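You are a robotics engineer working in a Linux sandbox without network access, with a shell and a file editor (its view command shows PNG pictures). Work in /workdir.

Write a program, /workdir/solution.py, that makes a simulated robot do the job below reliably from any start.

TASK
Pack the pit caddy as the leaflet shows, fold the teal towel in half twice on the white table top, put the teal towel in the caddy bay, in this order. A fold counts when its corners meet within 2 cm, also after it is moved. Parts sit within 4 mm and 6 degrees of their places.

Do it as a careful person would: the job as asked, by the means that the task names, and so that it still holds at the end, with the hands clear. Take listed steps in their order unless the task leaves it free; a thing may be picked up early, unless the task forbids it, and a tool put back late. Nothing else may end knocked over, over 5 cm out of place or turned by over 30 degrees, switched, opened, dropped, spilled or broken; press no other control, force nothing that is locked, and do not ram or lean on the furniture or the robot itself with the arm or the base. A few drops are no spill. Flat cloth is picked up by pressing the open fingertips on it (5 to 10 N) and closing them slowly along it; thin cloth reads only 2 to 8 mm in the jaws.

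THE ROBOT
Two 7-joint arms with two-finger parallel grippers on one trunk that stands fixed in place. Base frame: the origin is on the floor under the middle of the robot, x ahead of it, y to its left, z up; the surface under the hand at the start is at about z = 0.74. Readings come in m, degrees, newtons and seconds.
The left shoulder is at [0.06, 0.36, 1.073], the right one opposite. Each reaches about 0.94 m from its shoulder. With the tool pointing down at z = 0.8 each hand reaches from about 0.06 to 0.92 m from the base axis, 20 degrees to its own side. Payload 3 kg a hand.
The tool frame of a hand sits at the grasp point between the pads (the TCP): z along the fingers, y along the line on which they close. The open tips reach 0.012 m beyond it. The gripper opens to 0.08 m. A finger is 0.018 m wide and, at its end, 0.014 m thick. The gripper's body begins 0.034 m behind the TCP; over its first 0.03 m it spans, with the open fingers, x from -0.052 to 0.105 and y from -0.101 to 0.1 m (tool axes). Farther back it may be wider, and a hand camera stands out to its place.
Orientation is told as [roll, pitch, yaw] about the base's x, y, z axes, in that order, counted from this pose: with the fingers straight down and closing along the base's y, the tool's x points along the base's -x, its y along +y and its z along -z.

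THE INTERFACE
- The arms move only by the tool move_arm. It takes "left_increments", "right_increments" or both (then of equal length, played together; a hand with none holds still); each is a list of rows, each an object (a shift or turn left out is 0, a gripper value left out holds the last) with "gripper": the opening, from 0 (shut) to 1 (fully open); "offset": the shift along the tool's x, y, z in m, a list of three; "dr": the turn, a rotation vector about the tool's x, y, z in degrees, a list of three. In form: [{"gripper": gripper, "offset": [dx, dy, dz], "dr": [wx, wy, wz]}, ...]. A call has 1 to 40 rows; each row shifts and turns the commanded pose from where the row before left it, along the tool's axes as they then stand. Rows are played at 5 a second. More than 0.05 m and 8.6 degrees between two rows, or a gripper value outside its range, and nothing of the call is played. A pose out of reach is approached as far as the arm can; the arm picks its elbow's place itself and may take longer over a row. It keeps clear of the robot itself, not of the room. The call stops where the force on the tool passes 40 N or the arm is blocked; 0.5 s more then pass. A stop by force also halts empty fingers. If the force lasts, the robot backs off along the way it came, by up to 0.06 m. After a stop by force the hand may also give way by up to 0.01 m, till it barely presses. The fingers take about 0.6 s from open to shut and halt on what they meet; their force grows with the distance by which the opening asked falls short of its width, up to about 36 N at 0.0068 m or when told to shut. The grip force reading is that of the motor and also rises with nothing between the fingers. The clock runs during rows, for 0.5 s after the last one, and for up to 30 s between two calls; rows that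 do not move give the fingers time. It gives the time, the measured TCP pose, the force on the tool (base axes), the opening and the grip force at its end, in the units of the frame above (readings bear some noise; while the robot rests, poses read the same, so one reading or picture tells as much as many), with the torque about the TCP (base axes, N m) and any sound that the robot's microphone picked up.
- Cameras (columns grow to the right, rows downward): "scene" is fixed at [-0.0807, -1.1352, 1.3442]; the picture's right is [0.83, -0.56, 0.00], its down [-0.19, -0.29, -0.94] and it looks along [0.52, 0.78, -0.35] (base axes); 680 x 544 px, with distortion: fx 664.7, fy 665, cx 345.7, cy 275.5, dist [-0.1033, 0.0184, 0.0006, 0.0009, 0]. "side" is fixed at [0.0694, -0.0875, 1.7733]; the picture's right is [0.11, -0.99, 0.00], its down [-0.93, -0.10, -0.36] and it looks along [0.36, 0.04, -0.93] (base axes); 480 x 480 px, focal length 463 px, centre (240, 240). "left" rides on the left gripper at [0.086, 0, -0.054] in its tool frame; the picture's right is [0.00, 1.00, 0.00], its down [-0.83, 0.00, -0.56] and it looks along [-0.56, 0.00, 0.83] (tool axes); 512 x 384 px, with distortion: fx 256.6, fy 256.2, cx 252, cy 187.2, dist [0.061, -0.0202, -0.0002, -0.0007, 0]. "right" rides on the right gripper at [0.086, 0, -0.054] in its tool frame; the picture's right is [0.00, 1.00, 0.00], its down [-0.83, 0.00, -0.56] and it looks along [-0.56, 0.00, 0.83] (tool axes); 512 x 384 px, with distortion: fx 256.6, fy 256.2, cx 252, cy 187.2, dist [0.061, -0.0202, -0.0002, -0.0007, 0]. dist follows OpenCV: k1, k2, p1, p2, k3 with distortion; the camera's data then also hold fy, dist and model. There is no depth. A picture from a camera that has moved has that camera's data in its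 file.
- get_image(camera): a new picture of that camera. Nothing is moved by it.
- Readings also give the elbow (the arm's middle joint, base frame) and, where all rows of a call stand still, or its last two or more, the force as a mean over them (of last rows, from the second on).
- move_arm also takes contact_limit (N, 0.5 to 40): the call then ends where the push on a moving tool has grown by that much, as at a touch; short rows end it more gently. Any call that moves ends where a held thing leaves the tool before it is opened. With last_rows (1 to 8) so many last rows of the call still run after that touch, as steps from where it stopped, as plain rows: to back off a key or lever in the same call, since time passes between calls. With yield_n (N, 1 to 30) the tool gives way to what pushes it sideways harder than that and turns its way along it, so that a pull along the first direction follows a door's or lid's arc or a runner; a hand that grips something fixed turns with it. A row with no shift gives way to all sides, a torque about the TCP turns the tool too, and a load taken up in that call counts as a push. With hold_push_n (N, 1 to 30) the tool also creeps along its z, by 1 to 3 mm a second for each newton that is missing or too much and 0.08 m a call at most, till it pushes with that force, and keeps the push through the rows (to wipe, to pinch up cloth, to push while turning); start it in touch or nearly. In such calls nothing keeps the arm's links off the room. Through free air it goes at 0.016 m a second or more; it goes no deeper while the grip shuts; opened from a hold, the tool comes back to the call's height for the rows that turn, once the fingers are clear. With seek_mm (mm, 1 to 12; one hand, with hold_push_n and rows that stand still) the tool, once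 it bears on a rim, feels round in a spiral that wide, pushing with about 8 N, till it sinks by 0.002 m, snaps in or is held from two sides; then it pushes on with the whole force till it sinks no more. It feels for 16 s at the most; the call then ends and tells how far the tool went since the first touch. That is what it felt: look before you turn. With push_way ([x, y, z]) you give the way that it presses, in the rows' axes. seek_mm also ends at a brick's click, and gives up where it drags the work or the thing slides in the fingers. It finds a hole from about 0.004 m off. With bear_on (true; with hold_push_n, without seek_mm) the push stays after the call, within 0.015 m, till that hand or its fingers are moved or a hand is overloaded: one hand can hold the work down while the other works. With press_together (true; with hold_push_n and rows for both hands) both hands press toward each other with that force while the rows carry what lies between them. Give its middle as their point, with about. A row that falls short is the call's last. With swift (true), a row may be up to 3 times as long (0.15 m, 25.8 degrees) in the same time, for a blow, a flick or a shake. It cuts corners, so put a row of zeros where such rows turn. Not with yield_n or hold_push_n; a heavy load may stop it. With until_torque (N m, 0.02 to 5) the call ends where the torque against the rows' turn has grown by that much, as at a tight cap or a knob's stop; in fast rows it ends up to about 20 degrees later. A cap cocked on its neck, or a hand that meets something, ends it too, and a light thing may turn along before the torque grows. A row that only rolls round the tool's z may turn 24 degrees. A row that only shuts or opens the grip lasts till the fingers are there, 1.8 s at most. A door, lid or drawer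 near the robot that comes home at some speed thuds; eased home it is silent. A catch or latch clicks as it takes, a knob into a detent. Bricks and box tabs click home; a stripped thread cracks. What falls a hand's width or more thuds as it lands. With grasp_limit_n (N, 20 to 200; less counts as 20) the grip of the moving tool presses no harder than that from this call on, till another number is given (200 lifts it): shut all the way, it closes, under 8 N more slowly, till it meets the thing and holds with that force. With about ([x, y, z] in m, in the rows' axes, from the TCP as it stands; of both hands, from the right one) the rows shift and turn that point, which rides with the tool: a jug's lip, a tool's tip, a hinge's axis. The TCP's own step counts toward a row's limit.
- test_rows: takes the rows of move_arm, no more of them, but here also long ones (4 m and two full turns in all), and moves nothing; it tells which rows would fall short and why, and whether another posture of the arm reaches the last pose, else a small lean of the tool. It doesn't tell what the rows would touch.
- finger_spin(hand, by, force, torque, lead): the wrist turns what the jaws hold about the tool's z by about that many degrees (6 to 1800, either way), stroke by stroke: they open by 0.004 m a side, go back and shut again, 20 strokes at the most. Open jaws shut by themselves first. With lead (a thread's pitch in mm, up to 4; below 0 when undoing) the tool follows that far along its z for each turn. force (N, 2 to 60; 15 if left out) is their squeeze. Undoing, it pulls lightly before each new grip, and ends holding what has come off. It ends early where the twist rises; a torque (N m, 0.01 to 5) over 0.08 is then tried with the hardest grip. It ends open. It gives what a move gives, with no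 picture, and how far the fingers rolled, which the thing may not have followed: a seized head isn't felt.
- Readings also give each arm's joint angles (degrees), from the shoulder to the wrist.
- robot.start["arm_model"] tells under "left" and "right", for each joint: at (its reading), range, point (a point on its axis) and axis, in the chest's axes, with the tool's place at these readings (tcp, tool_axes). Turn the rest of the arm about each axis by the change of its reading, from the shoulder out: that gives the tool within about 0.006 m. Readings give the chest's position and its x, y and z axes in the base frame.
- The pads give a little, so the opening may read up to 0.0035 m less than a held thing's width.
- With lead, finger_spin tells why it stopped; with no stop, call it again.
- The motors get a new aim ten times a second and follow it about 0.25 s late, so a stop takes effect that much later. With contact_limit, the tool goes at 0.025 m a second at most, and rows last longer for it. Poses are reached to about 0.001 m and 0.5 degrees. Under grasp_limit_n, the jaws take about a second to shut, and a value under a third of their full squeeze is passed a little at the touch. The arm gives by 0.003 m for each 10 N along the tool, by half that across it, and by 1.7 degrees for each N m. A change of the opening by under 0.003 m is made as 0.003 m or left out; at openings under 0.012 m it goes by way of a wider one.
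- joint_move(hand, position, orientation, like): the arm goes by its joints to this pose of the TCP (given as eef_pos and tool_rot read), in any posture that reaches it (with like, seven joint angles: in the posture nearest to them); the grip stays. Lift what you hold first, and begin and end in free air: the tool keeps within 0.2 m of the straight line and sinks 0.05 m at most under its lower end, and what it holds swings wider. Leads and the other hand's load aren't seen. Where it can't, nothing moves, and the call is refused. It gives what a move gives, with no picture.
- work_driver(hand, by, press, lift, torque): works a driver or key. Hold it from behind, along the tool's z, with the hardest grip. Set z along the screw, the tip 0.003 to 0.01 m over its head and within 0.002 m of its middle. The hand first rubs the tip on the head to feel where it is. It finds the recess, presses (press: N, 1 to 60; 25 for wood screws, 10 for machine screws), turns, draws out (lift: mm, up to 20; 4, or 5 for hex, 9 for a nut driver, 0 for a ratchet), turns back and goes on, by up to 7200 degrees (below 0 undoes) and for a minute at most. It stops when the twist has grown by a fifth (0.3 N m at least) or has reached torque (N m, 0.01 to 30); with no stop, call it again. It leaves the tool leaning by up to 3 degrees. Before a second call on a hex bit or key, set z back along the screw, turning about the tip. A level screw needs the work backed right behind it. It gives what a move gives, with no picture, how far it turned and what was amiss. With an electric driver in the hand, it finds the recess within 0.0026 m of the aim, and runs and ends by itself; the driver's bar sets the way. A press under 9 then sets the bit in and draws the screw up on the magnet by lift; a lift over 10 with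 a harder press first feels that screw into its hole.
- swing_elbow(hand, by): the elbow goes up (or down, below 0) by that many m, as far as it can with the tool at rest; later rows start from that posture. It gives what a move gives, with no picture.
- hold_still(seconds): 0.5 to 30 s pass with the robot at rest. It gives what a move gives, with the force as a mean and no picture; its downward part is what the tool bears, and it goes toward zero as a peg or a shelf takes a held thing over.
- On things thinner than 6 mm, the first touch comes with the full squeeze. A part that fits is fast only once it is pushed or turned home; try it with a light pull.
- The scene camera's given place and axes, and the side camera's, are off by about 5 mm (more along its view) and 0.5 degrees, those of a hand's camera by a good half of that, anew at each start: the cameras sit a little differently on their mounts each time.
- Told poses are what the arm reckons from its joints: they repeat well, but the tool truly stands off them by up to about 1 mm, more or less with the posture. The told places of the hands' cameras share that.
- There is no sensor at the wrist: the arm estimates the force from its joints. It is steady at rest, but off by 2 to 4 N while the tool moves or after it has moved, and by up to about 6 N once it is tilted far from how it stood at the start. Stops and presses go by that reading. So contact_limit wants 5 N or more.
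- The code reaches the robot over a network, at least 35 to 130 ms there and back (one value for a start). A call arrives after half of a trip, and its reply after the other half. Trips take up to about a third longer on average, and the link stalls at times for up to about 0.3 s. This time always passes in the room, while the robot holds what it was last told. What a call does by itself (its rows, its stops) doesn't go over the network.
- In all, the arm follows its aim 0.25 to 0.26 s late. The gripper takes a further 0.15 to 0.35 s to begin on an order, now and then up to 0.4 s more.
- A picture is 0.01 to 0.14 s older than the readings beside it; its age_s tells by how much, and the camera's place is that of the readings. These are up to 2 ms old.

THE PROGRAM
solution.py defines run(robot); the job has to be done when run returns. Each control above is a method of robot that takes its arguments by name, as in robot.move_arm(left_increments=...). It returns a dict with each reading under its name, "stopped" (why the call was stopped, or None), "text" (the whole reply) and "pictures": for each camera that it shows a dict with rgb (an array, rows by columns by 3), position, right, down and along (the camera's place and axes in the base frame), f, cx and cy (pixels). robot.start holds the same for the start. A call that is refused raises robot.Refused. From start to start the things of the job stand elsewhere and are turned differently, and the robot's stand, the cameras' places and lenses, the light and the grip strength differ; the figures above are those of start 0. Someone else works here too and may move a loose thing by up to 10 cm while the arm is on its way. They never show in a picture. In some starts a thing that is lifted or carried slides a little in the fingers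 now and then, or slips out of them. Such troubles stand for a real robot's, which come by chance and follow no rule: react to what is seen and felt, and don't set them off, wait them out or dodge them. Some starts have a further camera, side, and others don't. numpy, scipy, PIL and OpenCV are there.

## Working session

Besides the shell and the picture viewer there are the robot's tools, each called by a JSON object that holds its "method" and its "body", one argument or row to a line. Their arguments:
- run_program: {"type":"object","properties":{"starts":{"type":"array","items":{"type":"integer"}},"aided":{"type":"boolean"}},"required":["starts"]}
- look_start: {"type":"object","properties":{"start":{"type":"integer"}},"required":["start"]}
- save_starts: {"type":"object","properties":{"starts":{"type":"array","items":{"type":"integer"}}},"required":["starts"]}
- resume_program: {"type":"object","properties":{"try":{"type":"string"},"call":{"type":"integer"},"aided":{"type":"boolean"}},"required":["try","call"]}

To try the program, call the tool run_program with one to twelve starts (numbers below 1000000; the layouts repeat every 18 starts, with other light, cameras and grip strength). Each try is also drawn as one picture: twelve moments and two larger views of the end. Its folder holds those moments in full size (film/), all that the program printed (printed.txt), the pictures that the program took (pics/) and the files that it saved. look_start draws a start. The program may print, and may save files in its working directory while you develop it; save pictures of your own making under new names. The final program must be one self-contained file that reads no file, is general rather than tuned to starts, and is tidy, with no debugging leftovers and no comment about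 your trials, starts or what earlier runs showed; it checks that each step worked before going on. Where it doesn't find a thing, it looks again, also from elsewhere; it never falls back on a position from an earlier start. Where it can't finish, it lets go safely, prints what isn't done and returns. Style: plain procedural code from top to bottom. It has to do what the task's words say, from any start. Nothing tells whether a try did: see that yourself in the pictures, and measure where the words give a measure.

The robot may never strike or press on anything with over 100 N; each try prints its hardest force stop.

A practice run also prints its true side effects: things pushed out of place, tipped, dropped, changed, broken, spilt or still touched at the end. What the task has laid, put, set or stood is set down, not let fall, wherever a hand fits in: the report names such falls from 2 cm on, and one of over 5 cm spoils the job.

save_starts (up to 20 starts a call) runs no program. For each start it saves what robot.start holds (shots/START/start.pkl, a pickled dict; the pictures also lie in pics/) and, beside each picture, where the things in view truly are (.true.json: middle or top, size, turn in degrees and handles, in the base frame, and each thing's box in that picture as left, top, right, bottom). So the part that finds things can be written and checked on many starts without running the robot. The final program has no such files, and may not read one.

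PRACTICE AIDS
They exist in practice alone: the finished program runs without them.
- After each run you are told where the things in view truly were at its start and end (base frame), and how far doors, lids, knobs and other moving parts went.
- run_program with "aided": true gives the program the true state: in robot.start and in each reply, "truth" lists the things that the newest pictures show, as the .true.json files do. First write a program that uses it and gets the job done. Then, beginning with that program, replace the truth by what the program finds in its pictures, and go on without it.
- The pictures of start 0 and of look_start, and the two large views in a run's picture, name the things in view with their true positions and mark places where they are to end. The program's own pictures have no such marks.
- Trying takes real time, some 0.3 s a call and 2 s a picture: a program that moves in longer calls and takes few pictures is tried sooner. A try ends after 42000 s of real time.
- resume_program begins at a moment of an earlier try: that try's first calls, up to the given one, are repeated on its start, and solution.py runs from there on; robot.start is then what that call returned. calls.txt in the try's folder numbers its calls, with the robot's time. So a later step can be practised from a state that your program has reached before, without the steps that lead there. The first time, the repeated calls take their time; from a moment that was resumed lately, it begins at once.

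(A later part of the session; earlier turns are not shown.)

View /workdir/w/a.png

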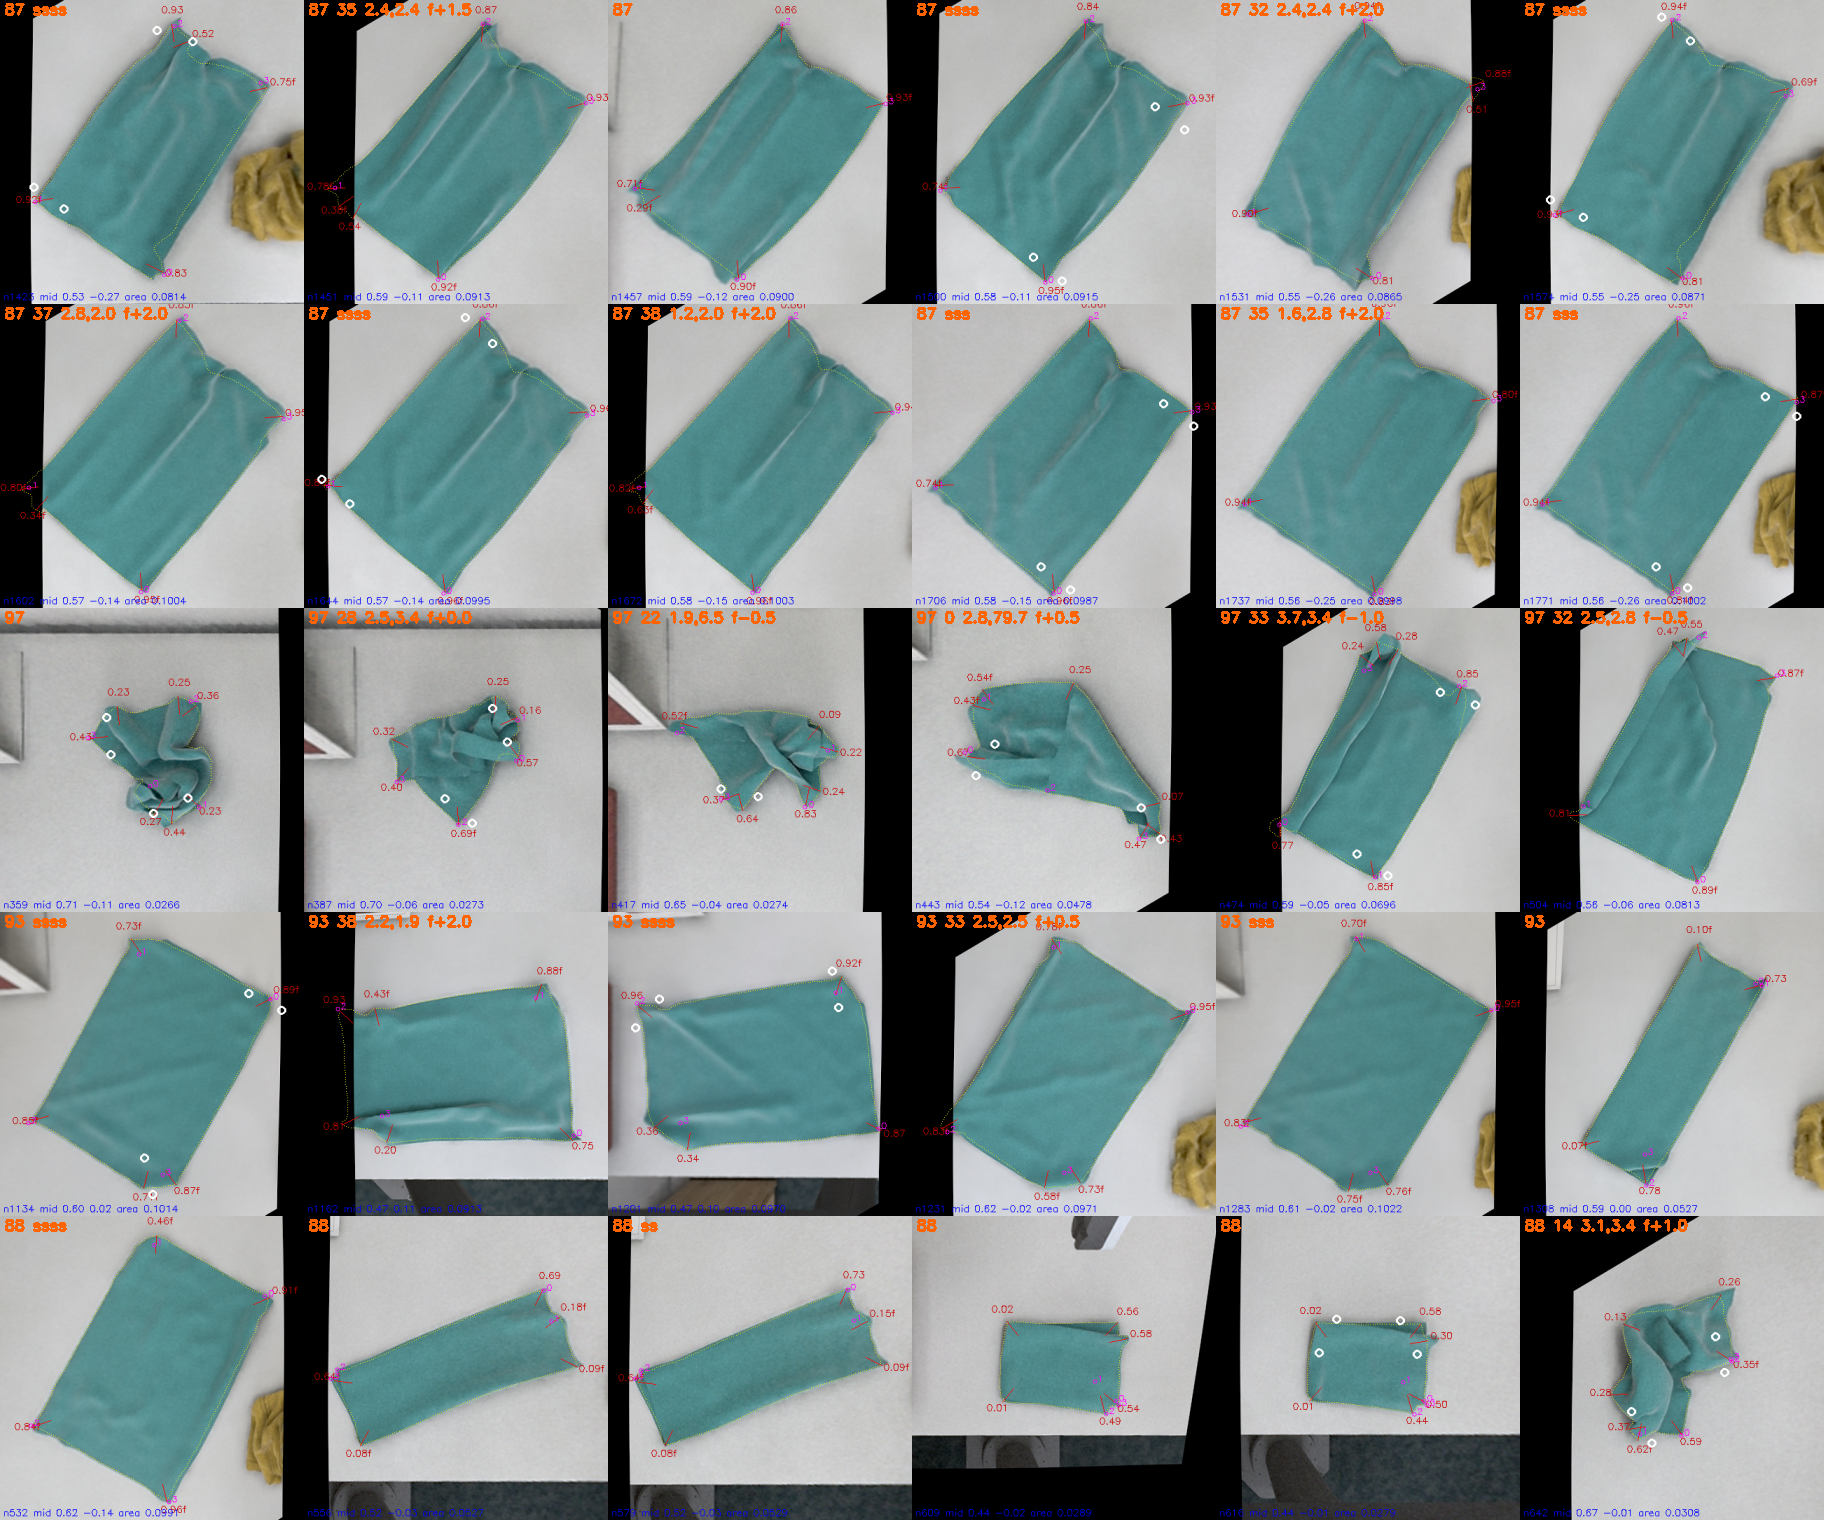

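```bash
cd /workdir; wc -l src/*.py; cat src/h_towel_see.py
```

```text
    80 src/a_base.py
   189 src/b_cam.py
   195 src/c_move.py
   100 src/d_world.py
   280 src/e_find.py
   131 src/f_survey.py
   375 src/g_pack.py
   287 src/h_towel_see.py
   404 src/i_towel.py
   326 src/j_fold.py
    19 src/y_run.py
  2386 total


# ---------------------------------------------------------------- seeing the towel

TOWEL_LONG, TOWEL_SHORT = 0.389, 0.275
OUTLINE_GAP = 0.002
MOST_RISE, MOST_SHADE_STEP = 0.0172, 0.085


def plan_view(views, name, low, high, gap, height=0.002):
    """A layer as seen from above on a level: one map for each view, NaN where it doesn't show."""
    xs, ys = np.arange(low[0], high[0], gap), np.arange(low[1], high[1], gap)
    cells = lattice(xs, ys, [state["table"] + height])
    return np.array([sample(layer(view, name), project(view, cells)).reshape(len(xs), len(ys)) for view in views])


def towel_outline(views, low, high, gap=0.001, height=0.002):
    """The outline of the teal patch that the views agree on, counterclockwise; or None."""
    teal = np.nan_to_num(np.fmin.reduce(plan_view(views, "teal", low, high, gap, height)))
    teal = cv2.morphologyEx(cv2.GaussianBlur(teal, (0, 0), 0.8), cv2.MORPH_CLOSE, np.ones((5, 5), np.uint8))
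    patches, _ = cv2.findContours(np.uint8(teal > 0.45), cv2.RETR_EXTERNAL, cv2.CHAIN_APPROX_NONE)
    patch = max(patches, key=cv2.contourArea, default=None)
    if patch is None or cv2.contourArea(patch) * gap ** 2 < 0.001:
        return None
    line = ndimage.gaussian_filter1d(patch[:, 0, ::-1] * gap + np.asarray(low)[:2], 1.5, axis=0, mode="wrap")
    line = line[::int(np.sign(area_of(line)))]
    along = np.r_[0, np.cumsum(length(np.diff(line, axis=0)))]
    return np.c_[tuple(np.interp(np.arange(0, along[-1], OUTLINE_GAP), along, line[:, k]) for k in (0, 1))]


def area_of(outline):
    return np.sum(outline[:, 0] * np.roll(outline[:, 1], -1) - outline[:, 1] * np.roll(outline[:, 0], -1)) / 2


def left_of(way):
    return np.asarray(way)[..., ::-1] * [-1, 1]


def straight_run(points):
    """The line along which these points set out: a point on it, its way, and how far they keep to it."""
    for count in range(8, min(len(points), 30), 2):
        middle = points[2:count].mean(axis=0)
        way = unit((points[2:count] - middle).T @ np.arange(count - 2))
        if count > 8 and np.abs((points[2:count] - middle) @ left_of(way)).max() > 0.0015:
            break
        run = middle, way, count * OUTLINE_GAP
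    return run


def flatness(views, tip, inward):
    """How evenly the cloth is shaded behind a corner, from 0 (in folds) to 1 (flat)."""
    reach, aside = lattice(span(0.012, 0.065, 0.003), span(-25, 25, 5)).T
    points = np.c_[tip + reach[:, None] * direction(heading(inward) + aside), 0 * reach + state["table"] + 0.002]
    shades = [np.log(sample(cv2.GaussianBlur(layer(view, "bright"), (0, 0), 1), project(view, points)) + 0.001)
              for view in views]
    return ramp(np.mean([shade.std() for shade in shades if np.isfinite(shade).all()] or 1), 0.12, 0.06)


def corners_of(outline, views):
    """The outline's pointed places, each with the odds of its being a corner of the towel, the likeliest first."""
    tiny, sharp, pointed, wide = (wrap(heading(np.roll(outline, -reach, axis=0) - outline)
                                       - heading(outline - np.roll(outline, reach, axis=0))) for reach in (4, 8, 20, 40))
    ahead = (outline - outline.mean(axis=0)) @ state["way"]
    odds = np.exp(1.3 * ramp(tiny, 20, 70) + 1.4 * ramp(pointed, 30, 120) + 0.011 * wide
                  + 28 * area_of(outline) - 6 * ahead - 3.6) * np.where(ahead > 0.02, 0.05 ** bool(state["folds"]), 1)
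    corners = []
    for index in np.flatnonzero((sharp > 25) & (sharp == ndimage.maximum_filter1d(sharp, 21, mode="wrap"))):
        onward = np.roll(outline, -index, axis=0)
        (a, way_a, run_a), (b, way_b, run_b) = straight_run(onward), straight_run(np.roll(onward[::-1], 1, axis=0))
        angle = (heading(way_b) - heading(way_a)) % 360
        tip = a + way_a * np.linalg.lstsq(np.c_[way_a, -way_b], b - a, rcond=None)[0][0]
        inward = direction(heading(way_a) + angle / 2)
        square = (np.exp(-((angle - 92) / 18) ** 2) * ramp(length(outline - tip).min(), 0.008, 0.004)
                  * (0.4 + 0.3 * ramp(run_a, 0.016, 0.05) + 0.3 * ramp(run_b, 0.016, 0.05))) > 0.25
        if not square:
            tip, inward = onward[0], left_of(unit(onward[12] - onward[-12]))
        corners.append({"tip": tip, "inward": inward, "square": square, "score": odds[index] / (1 + odds[index]),
                        "flat": flatness(views, tip, inward) > 0.4 and state["folds"] < 2})
    return sorted(corners, key=lambda corner: -corner["score"])


def rectangle_of(outline):
    """The four corners of the outline's straight sides, counterclockwise from a long side; and its worst stray."""
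    corners = cv2.boxPoints(cv2.minAreaRect(np.float32(outline))).astype(float)
    corners = corners[::int(np.sign(area_of(corners)))]
    if length(corners[1] - corners[0]) < length(corners[2] - corners[1]):
        corners = np.roll(corners, 1, axis=0)
    for _ in range(3):
        normals = left_of(unit(np.roll(corners, -1, axis=0) - corners))
        off = dot(outline[:, None] - corners, normals)
        side = off.argmin(axis=1)
        lines = [cv2.fitLine(np.float32(outline[side == k] * 1000), cv2.DIST_HUBER, 0, 0.01, 0.01).ravel()
                 for k in range(4) if np.sum(side == k) > 5]
        if len(lines) < 4:
            break
        corners = np.array([a[2:] + a[:2] * np.linalg.lstsq(np.c_[a[:2], -b[:2]], b[2:] - a[2:], rcond=None)[0][0]
                            for a, b in zip(np.roll(lines, 1, axis=0), lines)], float) / 1000
    missing = length(outline[:, None] - corners).min(axis=0).max()
    return corners, max(np.abs(off.min(axis=1)).max(), missing * 0.7)


def free_hems(outline, way):
    """The long hems that lie straight at their full length, each as its two ends, counterclockwise.

    A side that was held may be folded in, so only the one that trailed along this way counts,
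    unless the towel shows its full width. The corners themselves may be curled.
    """
    corners, hems = rectangle_of(outline)[0], []
    for first, second in (corners[:2], corners[2:]):
        ahead = unit(second - first)
        along, depth = (outline - first) @ ahead, (outline - first) @ left_of(ahead)
        flanks = [along[(depth > 0.03) & (depth < 0.09) & (side * (along - TOWEL_LONG / 2) > 0)] for side in (-1, 1)]
        if min(map(len, flanks)) < 20 or max(map(np.ptp, flanks)) > 0.02:
            continue
        start, end = map(np.median, flanks)
        base = depth[(depth < 0.1) & (along > start + 0.045) & (along < end - 0.045)]
        tucked = TOWEL_SHORT - np.median(depth[depth > 0.16].tolist() or 0)
        if (abs(end - start - TOWEL_LONG) < 0.018 and len(base) and np.abs(base).max() < 0.013
                and -0.02 < tucked < (0.1 if left_of(ahead) @ way > 0.7 else 0.022)):
            hems.append(first + np.outer([start, end], ahead))
    return hems


def lies_flat(outline, hem, way):
    """Whether the towel lies flat from this hem to beyond its middle, with both corners of the hem showing."""
    ahead = unit(hem[1] - hem[0])
    along, depth = (outline - hem.mean(axis=0)) @ ahead, (outline - hem[0]) @ left_of(ahead)
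    flanks = np.abs(along[(depth > 0.02) & (depth < TOWEL_SHORT / 2 + 0.025)]) - length(hem[1] - hem[0]) / 2
    tucked = TOWEL_SHORT - np.median(depth[depth > 0.16])
    return (np.abs(flanks).max() < 0.015 and length(outline[:, None] - hem).min(axis=0).max() < 0.015
            and tucked < (0.068 if left_of(ahead) @ way > 0.7 else 0.008))


def hem_corners(outline, hem):
    """The hem's ends as corners to scoop it up by, moved a little along it to where it isn't curled."""
    ahead = unit(hem[1] - hem[0])
    along = (outline[np.abs((outline - hem[0]) @ left_of(ahead)) < 0.008] - hem[0]) @ ahead
    tips = hem[0] + np.outer(np.clip([along.min(), along.max()], 0, length(hem[1] - hem[0])), ahead)
    return [{"tip": tip, "inward": unit(left_of(ahead) + side * ahead), "square": True, "flat": True, "score": 2.0}
            for tip, end, side in zip(tips, hem, (1, -1)) if length(tip - end) < 0.016]


def tips_of(outline):
    """Where the sides of the spread towel meet, counterclockwise from a long side, and how much cloth lacks at each."""
    corners, tips = rectangle_of(outline)[0], []
    for corner, *ends in zip(corners, np.roll(corners, 1, axis=0), np.roll(corners, -1, axis=0)):
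        sides = unit(np.array(ends) - corner)
        spots = (outline - corner) @ np.linalg.pinv(sides)
        flanks = [spots[(np.abs(spots[:, 1 - k] - 0.045) < 0.02) & (spots[:, k] < 0.015), k] for k in (0, 1)]
        tips.append(corner + [np.median(flank.tolist() or 0) for flank in flanks] @ sides)
    tips = np.array(tips)
    short = np.tile([TOWEL_LONG, TOWEL_SHORT], 2) - 0.009 - length(np.roll(tips, -1, axis=0) - tips)
    return tips, np.max([length(outline[:, None] - tips).min(axis=0), short, np.roll(short, 1)], axis=0)


def loop_of(outline, way, along, across, ragged):
    """The middle and the outward way of the folded side that led along this way; None unless the fold is neat.

    Neat is a rectangle of about this size along that side and across it. If the corners of the
    layers don't meet, one layer stands out and the rectangle is too large or too ragged.
    """
    corners, stray = rectangle_of(outline)
    sides = np.roll(corners, -1, axis=0) - corners
    lead = (-left_of(unit(sides)) @ way).argmax()
    excess = length(np.roll(sides, -lead, axis=0)) - [along, across] * 2
    if stray > ragged or excess.max() > 0.010 or excess.min() < -0.021:
        return None
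    outward = unit(-left_of(sides[lead] - sides[lead - 2]))
    return corners.mean(axis=0) + outward * ((corners[lead] + sides[lead] / 2 - corners.mean(axis=0)) @ outward), outward


def rise_at(view, outline, tip):
    """How high the cloth stands at this corner, judged by how much it hides from a camera that looks over it."""
    outward = left_of(unit(np.roll(outline, 4, axis=0) - np.roll(outline, -4, axis=0)))
    slant = dot(outline - view["at"][:2], outward) / (view["at"][2] - state["table"])
    spots = outline[(slant > 0.45) & (length(outline - outline[length(outline - tip).argmin()]) < 0.0095)]
    columns = [project(view, lattice([x], [y], state["table"] + np.arange(0, 0.04, 0.0005))) for x, y in spots]
    return 0.0005 * max((np.sum(sample(layer(view, "teal"), column) > 0.45) for column in columns), default=0)


def shade_step(view, outline, tip):
    """The sharpest step in shade behind this corner; the edge of a layer that is turned over makes one."""
    spots = tip + lattice(*[np.arange(-90, 91) * 0.001] * 2).reshape(181, 181, 2)
    cloth = cv2.fillPoly(np.zeros((181, 181), np.uint8), [np.int32((outline - tip)[:, ::-1] * 1000 + 90.5)], 1)
    bright = sample(layer(view, "bright"), project(view, np.insert(spots, 2, state["table"] + 0.004, axis=2)))
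    steps = np.nan_to_num(ndimage.gaussian_gradient_magnitude(np.log(bright + 0.001), 1.6))
    return steps[(ndimage.distance_transform_edt(cloth) > 10) & (length(spots - tip) < 0.08)].max(initial=0)


def roughness(views, outline, tip):
    """How untidily the layers lie on each other at this corner of the folded towel; up to 1 will do."""
    slanting = max(views, key=lambda view: length(view["at"][:2] - tip) / (view["at"][2] - state["table"]))
    return max((rise_at(slanting, outline, tip) - ground_at(tip)) / MOST_RISE,
               *(shade_step(view, outline, tip) / MOST_SHADE_STEP for view in views))


def edge_near(view, spot, outward):
    """The towel's edge where it is expected at this spot, as seen from near; None if it isn't there."""
    steps = np.arange(-0.025, 0.0251, 0.0005)
    spots = spot + steps[:, None, None] * outward + span(-0.015, 0.015, 0.003)[:, None] * left_of(outward)
    points = np.dstack([spots, np.full(spots.shape[:2], state["table"] + 0.003)])
    teal = np.nan_to_num(sample(layer(view, "teal"), project(view, points))) > 0.45
    if teal[:20].mean() < 0.7 or teal[-20:].mean() > 0.3:
        return None
    return spot + outward * np.median(steps[-1 - teal[::-1].argmax(axis=0)])


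def work_area():
    """The low and high corner of the part of the table where the towel is looked for."""
    x, y = state["walls"] - ROOM
    return np.array([state.get("front", x - 0.30), y - 0.95]), np.array([x + 0.48, y + 0.2])


def centre_of(outline):
    return (outline.min(axis=0) + outline.max(axis=0)) / 2


def front_edge(views):
    """Where the white table top begins."""
    x, y = state["walls"] - ROOM
    white = np.nan_to_num(plan_view(views, "white", [x - 0.3, y - 0.65], [x, y - 0.2], 0.002)).max(axis=0)
    return x - 0.294 + 0.002 * np.flatnonzero(white.mean(axis=1) < 0.3).max(initial=0)


def chart_table(robot):
    """Notes where the towel and the other heap of cloth lie, and how much room each spot of the table has."""
    x, y = state["walls"] - ROOM
    spots = (("right", 0.0, -0.88, 20), ("right", 0.1, -0.5, 5), ("left", 0.0, -0.3, 20))
    views = [look_from(robot, hand, np.array([x + ahead, y + aside, state["table"] + 0.36, 0, pitch, 0]))
             for hand, ahead, aside, pitch in spots]
    state.setdefault("front", front_edge(views))
    low, high = work_area()
    outline = towel_outline(views, low, high)
    if outline is None:
        raise Unfinished("the towel was not found, so it is not folded and not in the bay")
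    state["towel"] = centre_of(outline)
    cells = lattice(np.arange(low[0], high[0], 0.01), np.arange(low[1], high[1], 0.01), [state["table"]])
    state["heaps"] = {"shirt": heap_cloud(views, "yellow", cells[cells[:, 1] < y - 0.25], 0.10)}
    bare = np.nan_to_num([plan_view(views, name, low, high, 0.01) for name in ("white", "teal")]).max(axis=(0, 1))
    bare = ndimage.binary_closing(np.pad(bare > 0.4, 2), iterations=2)
    to_rim = ndimage.distance_transform_edt(bare)[2:-2, 2:-2] * 0.01 - 0.02
    to_things = cKDTree(obstacles()[:, :2]).query(cells[:, :2])[0].reshape(to_rim.shape)
    state["room"] = np.minimum(2 * to_rim, to_things)


def room_at(spots):
    return np.nan_to_num(sample(state["room"].T, (spots[..., :2] - work_area()[0]) / 0.01))


def stand_back(robot):
    """Takes the hands up and away from each other, and raises the elbows."""
    aims = state["aim"]
    apart = min(aims["left"][1] - aims["right"][1] - 0.34, 0)
    ways = {hand: [roomy(hand, np.r_[aims[hand][0], aims[hand][1] + share * apart * (hand == "right"),
                                     max(aims[hand][2], state["table"] + height), aims[hand][3:]])
                   for share, height in ((0.3, 0.16), (1, SAFE_HEIGHT))] for hand in HANDS}
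    if move(robot, ways):
        for hand in HANDS[::-1] * 2:
            go(robot, hand, ways[hand][1], step=0.02)
    for hand in HANDS:
        note(robot.swing_elbow(hand=hand, by=0.2))
    unwind(robot)


def see_towel(robot):
    """Looks at the towel from two sides; returns the views and its outline."""
    def vantage():
        return np.clip(state["towel"], [0.45, -0.4], [0.6, 0.15])

    for _ in range(3):
        stand_back(robot)
        x, y = vantage()
        poses = {hand: roomy(hand, [x - 0.09 * side, y + 0.145 * side, state["table"] + 0.36, 0, -3, -90 * side])
                 for hand, side in SIDE.items()}
        if move(robot, abreast(poses), opening=0.08):
            park(robot)
        views = [look(robot, hand) for hand in HANDS]
        outline = towel_outline(views, *work_area())
        if outline is None:
            chart_table(robot)
            continue
        state["towel"] = centre_of(outline)
        if abs(vantage()[1] - y) < max(0.26 - np.ptp(outline[:, 1]) / 2, 0.035):
            break
    if outline is None:
        raise Unfinished("the towel was not found, so it is not folded and not in the bay")
    return views, outline
```

```bash
cd /workdir; cat src/i_towel.py
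```

```text
# ---------------------------------------------------------------- handling the towel

NIP_OPENING, NIP_PUSH, FINGERTIP = 0.045, 5.5, np.array([0.018, 0.014, 0.012])
FLAP = 0.038  # A hem is scooped up with one fingertip beside it and the other one this far in.
NIP_PITCHES = (-15, 12)
STROKE_ROLL = 1.2  # A stroking hand leans by this much, so that its outer finger only skims the cloth.
MOST_ASKEW = 105  # The line between the hands may turn this far before the arms cross.


def fingertips_down(spot, yaw, pitch):
    """The poses at which the lowest line of the fingertips lies on the table, midway over the spot."""
    spot, yaw, pitch = np.asarray(spot, float), np.asarray(yaw, float), np.asarray(pitch, float)
    edge, (cos, sin) = np.sign(pitch) * FINGERTIP[0] / 2, np.moveaxis(direction(pitch), -1, 0)
    place = spot - direction(yaw) * (edge * cos - FINGERTIP[2] * sin)[..., None]
    height = state["table"] + FINGERTIP[2] * cos + edge * sin
    return np.stack(np.broadcast_arrays(place[..., 0], place[..., 1], height, 0.0, pitch, yaw), -1)


def abreast(goals, starts=None):
    """Ways to the goals on which two hands swing round each other, so that neither crosses the other's place."""
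    ways = {hand: segment((starts or state["aim"])[hand], goal, 5) for hand, goal in goals.items()}
    if len(goals) == 2:
        middles, gaps = (ways["left"] + ways["right"])[:, :2] / 2, (ways["left"] - ways["right"])[[0, -1], :2]
        halves = direction(90 + segment(*wrap(heading(gaps) - 90), 5)) * segment(*length(gaps), 5)[:, None] / 2
        for hand in goals:
            ways[hand][:, :2] = middles + SIDE[hand] * halves
    return {hand: way[1:] for hand, way in ways.items()}


def corner_nips(hand, corner, facing):
    """Poses for pinching a corner, with the hand facing about that way.

    A flat corner is scooped up from outside. Where the cloth lies in folds, the fingers close across
    the tip, so that they catch nothing else.
    """
    if corner["flat"]:
        closings = heading(corner["inward"]) + np.array([-44, 0, 44]) * (1 if corner["square"] else 0.6)
        spots = corner["tip"] + 0.017 * corner["inward"] + direction(closings) * (FLAP - NIP_OPENING / 2 - 0.012)
    else:
        closings = heading(corner["inward"]) + np.array([65, 90, 115])
        spots = np.tile(corner["tip"] + 0.026 * corner["inward"], (3, 1))
    yaws = wrist_yaw(hand, spots, facing + wrap(closings - 90 - facing, 180))[0]
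    return np.vstack([fingertips_down(spots, yaws, pitch) for pitch in NIP_PITCHES])


def cramped(hand, spots):
    """From 0 to 1, how near these spots are to the shoulder, where the arm presses less gently."""
    return ramp(length(spots[..., :2] - SHOULDERS[hand][:2]), 0.53, 0.35)


def can_nip(hand, pose):
    return pose[0] > state["front"] + 0.03 and length(pose[:2] - SHOULDERS[hand][:2]) > 0.34


def make_way(robot, hands):
    """Takes the other hand to its resting place if only one is to work."""
    if len(hands) == 1:
        hop(robot, {OTHER[hand]: rest_pose(OTHER[hand]) for hand in hands}, opening=0.08)


def free_hands(poses, cloud, opening=NIP_OPENING, margin=0.012):
    return all(clearance(raised(pose, 0.003), opening, cloud) > margin for pose in poses)


def nip(robot, poses, inward=None):
    """Presses the open fingertips on the cloth, pinches it up and takes them off the table.

    Given the way from a hem into the cloth, the inner finger stays put and the outer one goes the whole way.
    """
    def rise(by):
        move(robot, {hand: [raised(state["aim"][hand], by)] for hand in poses})

    def rows(hand):
        width = state["width"][hand]
        count = int(np.ceil(width / 0.005 - 0.1))
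        slide = 0 if inward is None else np.sign(tool_axes(poses[hand])[:2, 1] @ inward) * width / count / 2
        closing = [{"gripper": float(opening / 0.08), "offset": [0, float(slide), 0]}
                   for opening in np.linspace(width, 0, count + 1)[1:]]
        return [{}] * 3 + closing + [{}]

    if move(robot, {hand: [raised(pose, 0.03)] for hand, pose in poses.items()}, step=0.03):
        return False
    trust_readings(*poses)
    if move(robot, {hand: [raised(pose, 0.005)] for hand, pose in poses.items()}, contact_limit=8) == "out of reach":
        return False
    down = unit(sum(-UP @ tool_axes(pose) for pose in poses.values()))
    reply = robot.move_arm(**{hand + "_increments": rows(hand) for hand in poses},
                           hold_push_n=NIP_PUSH, push_way=down.tolist(), grasp_limit_n=200)
    note(reply, exact=poses)
    if reply["stopped"]:
        rise(0.002)
        note(robot.move_arm(**{hand + "_increments": [{"gripper": 0.0}] for hand in poses}))
    rise(0.006)
    return all(map(has_cloth, poses))


def has_cloth(hand, layers=1):
    """Whether at least so many layers of cloth lie between the fingers."""
    return {1: 0.0007, 3: 0.00255, 4: 0.003}[layers] < state["width"][hand] < 0.03


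def leave_cloth(robot, hands, opening=0.06):
    if hands:
        note(robot.move_arm(**{hand + "_increments": [{"gripper": opening / 0.08}] for hand in hands}))
        move(robot, {hand: [raised(state["aim"][hand], 0.06)] for hand in hands}, step=0.02)


def take_cloth(robot, poses, scoops):
    """Pinches the cloth with each hand at its pose; lets go again unless all of them get hold of it.

    A scooped hem that reads thick is only wedged between the fingers, and is taken anew.
    """
    for hand, pose in poses.items():
        for thickest in (0.007 if hand in scoops else 1, 1, 1):
            if nip(robot, {hand: pose}) and state["width"][hand] < thickest:
                break
            leave_cloth(robot, [hand], NIP_OPENING)
        else:
            leave_cloth(robot, list(poses))
            return False
    return True


def pair_merit(outline, first, second):
    """How much it promises to lift the towel by these two points of its outline.

    The ends of a side are best, those of a long one once the towel is fairly open. The ends of a
    diagonal lead nowhere, and neither does the same span over and over, unless it is a whole long side.
    """
    gap = length(second - first)
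    beside = (outline - first) @ left_of(unit(second - first))
    is_side = ramp(min(beside.max(), -beside.min()), 0.06, 0.015) * ramp(gap, 0.42, 0.395)
    diagonal = ramp(gap / length(outline[::5, None] - outline[::5]).max(), 0.85, 1)
    is_long = ramp(gap, 0.3, 0.365)
    repeats = sum(abs(gap - old) < 0.04 for old in state["spans"][-3:]) * (gap < TOWEL_LONG - 0.025)
    promise = is_side * (1 - 0.8 * diagonal) * (1 + 1.5 * is_long * ramp(area_of(outline), 0.06, 0.08))
    return (0.01 + 0.29 * ramp(area_of(outline), 0.09, 0.07) + promise) * 0.45 ** repeats * ramp(gap, 0.06, 0.2)


def inner_spots(outline):
    spots = lattice(*map(span, outline.min(axis=0), outline.max(axis=0), (0.025, 0.025)))
    return spots[[cv2.pointPolygonTest(np.float32(outline), spot, True) > 0.006 for spot in spots.tolist()]]


def ground_at(spot):
    """How far over the table cloth lies here."""
    return CADDY_FLOOR * (np.abs(caddy_spots(spot)) < CADDY_HALF).all()


def plan_lift(robot, outline, corners):
    """Chooses two corners to lift the towel by, or else one, or else any spot; returns each hand's corner and pose.

    A little chance is mixed in, so that a choice that leads nowhere isn't made over and over.
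    """
    plans, cloud = [], obstacles()
    corners = [(corner, corner["score"] * state["dice"].uniform(0.75, 1.25)) for corner in corners[:7]]
    for (left, left_score), (right, right_score) in permutations(corners, 2):
        gap = left["tip"] - right["tip"]
        if length(gap) > 0.17 and abs(wrap(heading(gap) - 90)) < MOST_ASKEW:
            facings, picks = {"left": heading(-gap), "right": heading(gap)}, dict(zip(HANDS, (left, right)))
            poses = {hand: corner_nips(hand, picks[hand], facings[hand])[order]
                     for hand, order in zip(HANDS, lattice(range(6), range(6)).T)}
            loads = effort({hand: np.stack([poses[hand], raised(poses[hand], 0.12)], 1) for hand in HANDS}, apart=0.12)
            square = sum(direction(2 * (poses[hand][:, 5] - facings[hand]))[:, 0] for hand in HANDS)
            ease = (0.66 + 0.17 * square) * (1 - 0.2 * sum(cramped(hand, poses[hand]) for hand in HANDS))
            merits = left_score * right_score * pair_merit(outline, left["tip"], right["tip"]) * ease
            plans += [(merits[k], loads[k], picks, {hand: poses[hand][k] for hand in HANDS}) for k in range(len(loads))]
    for hand, (corner, score), facing in product(HANDS, corners, (-90, 90)):
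        plans += [(0.012 * score, effort({hand: np.array([pose, raised(pose, 0.12)])}), {hand: corner}, {hand: pose})
                  for pose in corner_nips(hand, corner, facing)]
    for hand, spot, yaw, pitch in product(HANDS, inner_spots(outline), (-90, 0, 90), NIP_PITCHES):
        pose = raised(fingertips_down(spot, state["caddy"][2] + yaw, pitch), ground_at(spot))
        plans.append((1e-7 / length(spot - corners[0][0]["tip"]), effort({hand: pose[None]}), {}, {hand: pose}))
    tests = Counter()
    for _, load, picks, poses in sorted(plans, key=lambda plan: -plan[0] * (1 - 0.35 * plan[1])):
        handy = load < 1 and all(can_nip(hand, pose) for hand, pose in poses.items())
        sort = (bool(picks), *poses)
        if handy and tests[sort] < 12 and free_hands(poses.values(), cloud):
            tests[sort] += 1
            make_way(robot, poses)
            if can_approach(robot, poses):
                return picks, poses
    return {}, {}


def approach(poses, height=0.26):
    """The ways on which the hands, from high over the table, come to hover over these poses."""
    ways = abreast({hand: at_height(pose, height) for hand, pose in poses.items()})
    return {hand: np.array([*ways[hand], raised(pose, 0.12)]) for hand, pose in poses.items()}


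def can_approach(robot, poses, height=0.26):
    ways = approach(poses, height)
    return effort(ways) < 1.15 and in_reach(robot, {hand: [*ways[hand], raised(poses[hand], 0.003)] for hand in poses})


# Hanging cloth is laid along a course: how far the hands have travelled, and how high the fingertips are.
# A frame tells where: the place at which the hands' middle ends, the heading square to the line between
# the hands, and the lead, which is 1 if they travel along that heading and -1 if against it.

def travel(frames):
    return direction(frames[..., 2]) * frames[..., 3:]


def free_frames(headings, leads, depth, width):
    """The frames in which cloth of this size lands on the bare table, with a cost for lack of room."""
    x, y = state["walls"] - ROOM
    frames = lattice(span(x - 0.14, x + 0.31, 0.025), span(y - 0.66, y - 0.16, 0.025), headings, leads)
    rim = lattice(np.linspace(-depth, 0.04, 5), np.linspace(-width / 2, width / 2, 5))
    ahead = travel(frames)[:, None]
    room = room_at(frames[:, None, :2] + ahead * rim[:, :1] + left_of(ahead) * rim[:, 1:]).min(axis=1)
    return frames[room > 0.01], 4 * np.maximum(0.08 - room[room > 0.01], 0)


def lay_ways(frames, pitches, spacing, course):
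    ahead, ways = travel(frames)[:, None], {}
    for hand, pitch in pitches.items():
        spots = (frames[:, None, :2] + ahead * (course[:, :1] - course[-1, 0])
                 + left_of(direction(frames[:, 2:3])) * SIDE[hand] * spacing / 2)
        yaw = wrist_yaw(hand, frames, frames[:, 2] - 90 * SIDE[hand])[0]
        ways[hand] = fingertips_down(spots, yaw[:, None], pitch) + course[:, 1:] * np.eye(6)[2]
        ways[hand][..., :2] = spots
    return ways


def rate_lays(frames, costs, hands, spacing, course, tilts=(NIP_PITCHES, NIP_PITCHES), apart=0.09):
    """The frames that the arms can manage, each with its cost and the hands' ways."""
    lays = []
    for pitches in lattice(*tilts[:len(hands)]) if len(frames) else ():
        ways = lay_ways(frames, dict(zip(hands, pitches)), spacing, course)
        idle = {hand: np.broadcast_to(state["aim"][hand], (len(frames), len(course), 6)) for hand in HANDS}
        loads = effort({**idle, **ways}, apart)
        lays += [(costs[k] + max(loads[k], 0.3) - 0.002 * sum(pitches), frames[k],
                  {hand: ways[hand][k] for hand in ways}) for k in np.flatnonzero(loads < 1.1)]
    return lays


def reach_lay(robot, lays):
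    """Takes the hanging cloth to the start of the best lay that is free and in reach; returns the ways on, or None."""
    cloud, tried = obstacles(), []
    for _, frame, ways in sorted(lays, key=lambda lay: lay[0])[:1500]:
        if len(tried) > 14 or any(length((frame - other) * [1, 1, 0.003, 1]) < 0.04 for other in tried):
            continue
        if all(free_hands(way[:0:-1], cloud) for way in ways.values()):
            tried.append(frame)
            lead_in = abreast({hand: way[0] for hand, way in ways.items()})
            here = {hand: state["aim"][hand][None] for hand in ways}
            if (effort(lead_in) < max(effort(here), effort(ways), 0.95) + 0.2
                    and in_reach(robot, {hand: [*lead_in[hand], *way[1:]] for hand, way in ways.items()})):
                state.update(way=travel(frame), towel=frame[:2].copy())
                return None if move(robot, lead_in, step=0.02) else {hand: way[1:] for hand, way in ways.items()}
    return None


def give_up(robot):
    """Lowers whatever cloth the hands hold to the table and leaves it there."""
    hands = [hand for hand in HANDS if has_cloth(hand)]
    for height in np.arange(0.03, SAFE_HEIGHT, 0.03) if hands else ():
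        lowered = {hand: [at_height(state["aim"][hand], height)] for hand in hands}
        if all(free_hands(way, obstacles()) for way in lowered.values()):
            move(robot, lowered, step=0.02)
            state["towel"] = np.mean([state["aim"][hand][:2] for hand in hands], axis=0)
            break
    leave_cloth(robot, hands)
    state.update(folds=0, way=np.zeros(2))


def lift(robot, hands, height):
    """Lifts the cloth gently; False if a hand has lost it."""
    move(robot, {hand: [at_height(state["aim"][hand], height)] for hand in hands}, step=0.018)
    return all(has_cloth(hand) for hand in hands)


def pull_taut(robot, widest):
    """Moves the hands apart till the cloth between them is straight; returns their distance."""
    def apart(by, **options):
        way = np.r_[unit((state["aim"]["left"] - state["aim"]["right"])[:2]), 0, 0, 0, 0]
        move(robot, {hand: [state["aim"][hand] + way * SIDE[hand] * by / 2] for hand in HANDS}, **options)

    def spacing():
        return length((state["pose"]["left"] - state["pose"]["right"])[:2])

    apart(widest - spacing(), step=0.0035, contact_limit=5)
    apart(-0.008)
    return spacing()


def hang_out(robot, hands):
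    """Holds the towel up over the middle of the free table; returns the hands that still have it and their distance."""
    if not lift(robot, hands, 0.2 if len(hands) == 2 else 0.36):
        return go_on_alone(robot, hands)
    gap = length((state["aim"]["left"] - state["aim"]["right"])[:2])
    half, height = (gap / 2 - 0.005, 0.4) if len(hands) == 2 else (0.05, 0.48)
    middle = np.array([0.48, state["walls"][1] - ROOM[1] - 0.42, state["table"] + height, 0, -15, 0])
    move(robot, abreast({hand: middle + SIDE[hand] * np.array([0, half, 0, 0, 0, -90]) for hand in hands}), step=0.03)
    spacing = pull_taut(robot, 0.46) if len(hands) == 2 and all(map(has_cloth, hands)) else 0.0
    return (hands, spacing) if all(map(has_cloth, hands)) else go_on_alone(robot, hands)


def go_on_alone(robot, hands):
    """Takes a hand that has lost the towel out of the way, and hangs the towel from the other one."""
    for hand in filter(has_cloth, hands):
        make_way(robot, [hand])
        return hang_out(robot, [hand])
    return [], 0.0


def lift_towel(robot, outline, corners):
    """Lifts the towel by two corners, or else by one, and lets it hang.

    Returns the hands that hold it, their distance, and to which side of them the hem hangs out:
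    from -2 to 2, with 1 for each flat corner whose flap points ahead.
    """
    picks, poses = plan_lift(robot, outline, corners)
    scoops, state["folds"] = [hand for hand in picks if picks[hand]["flat"]], 0
    if not poses or move(robot, approach(poses), opening=NIP_OPENING) or not take_cloth(robot, poses, scoops):
        return [], 0.0, 0.0
    if len(picks) == 2:
        state["spans"].append(length(picks["left"]["tip"] - picks["right"]["tip"]))
    hands, spacing = hang_out(robot, list(poses))
    flaps = [-SIDE[hand] * np.sign(picks[hand]["inward"] @ direction(poses[hand][5] + 90)) * (1 if hand in scoops else 0.5)
             for hand in hands if picks]
    return hands, spacing, sum(flaps)


def pair_effort(first, second):
    """How hard it would be to pinch cloth at both of these places at once; from about 1 on it can't be done."""
    things, efforts = cKDTree(obstacles()), []
    for spots, pitches in product(((first, second), (second, first)), lattice(NIP_PITCHES, NIP_PITCHES)):
        poses = {hand: fingertips_down(spot, wrist_yaw(hand, spot, heading(other - spot))[0], pitch)[:, None]
                 for hand, spot, other, pitch in zip(HANDS, spots, spots[::-1], pitches)}
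        troubles = [effort(poses, apart=0.11), (np.abs(wrap(heading(spots[0] - spots[1]) - 90)) - 65) / (MOST_ASKEW - 65)]
        for hand, spot in zip(HANDS, spots):
            room = things.query(arm_points(hand, poses[hand])[:, 0, -3:], distance_upper_bound=0.1)[0].min(axis=1)
            troubles += [(0.1 - room) / 0.05, (0.07 - room_at(spot)) / 0.05, cramped(hand, spot)]
        efforts.append(np.max(troubles, axis=0) + 0.004 * sum(pitches - NIP_PITCHES[0]))
    return np.min(efforts, axis=0)


def flat_lays(hands, spacing, flaps, hang, share):
    """The ways of laying the hanging towel out, rated also by how well it can be taken next.

    Its lower end meets the table at a slant, so that it trails and isn't folded under.
    """
    release = 0.012 if abs(flaps) == 2 else 0.03
    course = np.array([[0, hang + 0.03], [0.08, hang - 0.02], [(hang + 0.05) * share, release]])
    headings = np.arange(-60, 61, 10) if spacing else np.arange(-180, 180, 15)
    frames, costs = free_frames(headings, [-1, 1], course[-1, 0] - 0.03, max(spacing + 0.05, 0.2))
    lays = rate_lays(frames, costs + 0.3 * flaps ** 2 * (frames[:, 3] * flaps < 0), hands, spacing, course)
    frames = np.reshape([frame for _, frame, _ in lays], (-1, 4))
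    held, back, aside = frames[:, :2], -hang * travel(frames), spacing / 2 * left_of(travel(frames))
    if spacing > TOWEL_SHORT:
        middle, end = (pair_effort(held + part * back + aside, held + part * back - aside) for part in (0.45, 1))
        later = np.maximum(middle, (middle + end) / 2)
    else:
        later = np.min([pair_effort(held + side * aside, held + side * aside + back) for side in (-1, 1)], axis=0)
    slack = (1 - share) * (14 if spacing > TOWEL_SHORT else 3)
    return [(cost + slack + 2 * max(load, 0.3), *rest) for (cost, *rest), load in zip(lays, later)]


def lay_flat(robot, hands, spacing, flaps):
    """Lays the hanging towel out on the table, at its full length if there is room."""
    hang = np.interp(spacing, [0, 0.1, 0.24, 0.35], [0.42, 0.36, 0.36, 0.24 if abs(flaps) == 2 else 0.255])
    for shares in ((1.0, 0.85), (0.6,)):
        ways = reach_lay(robot, [lay for share in shares for lay in flat_lays(hands, spacing, flaps, hang, share)])
        if ways and not move(robot, ways, step=0.014):
            state["towel"] -= state["way"] * hang / 2
            return leave_cloth(robot, hands)
    give_up(robot)


def stroke(robot, hand, pose, outward):
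    """Presses the shut fingertips on the cloth and opens them: one holds it down, the other skims outward over it."""
    side = float(np.sign(tool_axes(pose)[:2, 1] @ outward))
    pose = pose + [0, 0, 0, STROKE_ROLL * side, 0, 0]
    if hop(robot, {hand: raised(pose, 0.16)}, opening=0) or go(robot, hand, raised(pose, 0.025), step=0.03):
        return
    trust_readings(hand)
    go(robot, hand, raised(pose, 0.006), contact_limit=8)
    skim = [{"gripper": part, "offset": [0, side * 0.04 / 9, 0]} for part in np.linspace(0, 1, 10)[1:].tolist()]
    note(robot.move_arm(**{hand + "_increments": [{}] * 4 + skim + [{}]}, hold_push_n=5,
                        push_way=(-UP @ tool_axes(pose)).tolist()), exact=[hand])
    go(robot, hand, raised(state["aim"][hand], 0.16))


def smooth_corner(robot, tip, outward, reach):
    """Strokes a corner flat from so far inside it, if a hand gets there."""
    plans, cloud = [], obstacles()
    for hand, askew, back, side, pitch in product(HANDS, (0, -30, 30), (0, 0.02), (-90, 90), (0, -8, 8)):
        way = direction(heading(outward) + askew)
        spot = tip - 0.01 * outward - (reach + back - 0.01) * way
        pose = raised(fingertips_down(spot, wrist_yaw(hand, spot, heading(way) + side)[0], pitch), ground_at(spot))
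        poses = np.array([pose, pose + np.r_[0.04 * way, 0, 0, 0, 0]])
        load = effort({hand: poses})
        if load < 1.3 and can_nip(hand, pose):
            cost = max(load, 0.5) + 0.4 * cramped(hand, spot) + 0.02 * abs(pitch) + 0.007 * abs(askew) + 12 * back
            plans.append((cost + 0.0005 * abs(pose[5] - state["aim"][hand][5]), hand, poses, way))
    for _, hand, (pose, end), way in sorted(plans, key=lambda plan: plan[0]):
        if free_hands([pose], cloud, 0, 0.004) and free_hands([end], cloud, 0.08, 0.004):
            make_way(robot, [hand])
            if in_reach(robot, {hand: [raised(pose, 0.16), raised(pose, 0.003), raised(end, 0.003)]}):
                return stroke(robot, hand, pose, way)
```

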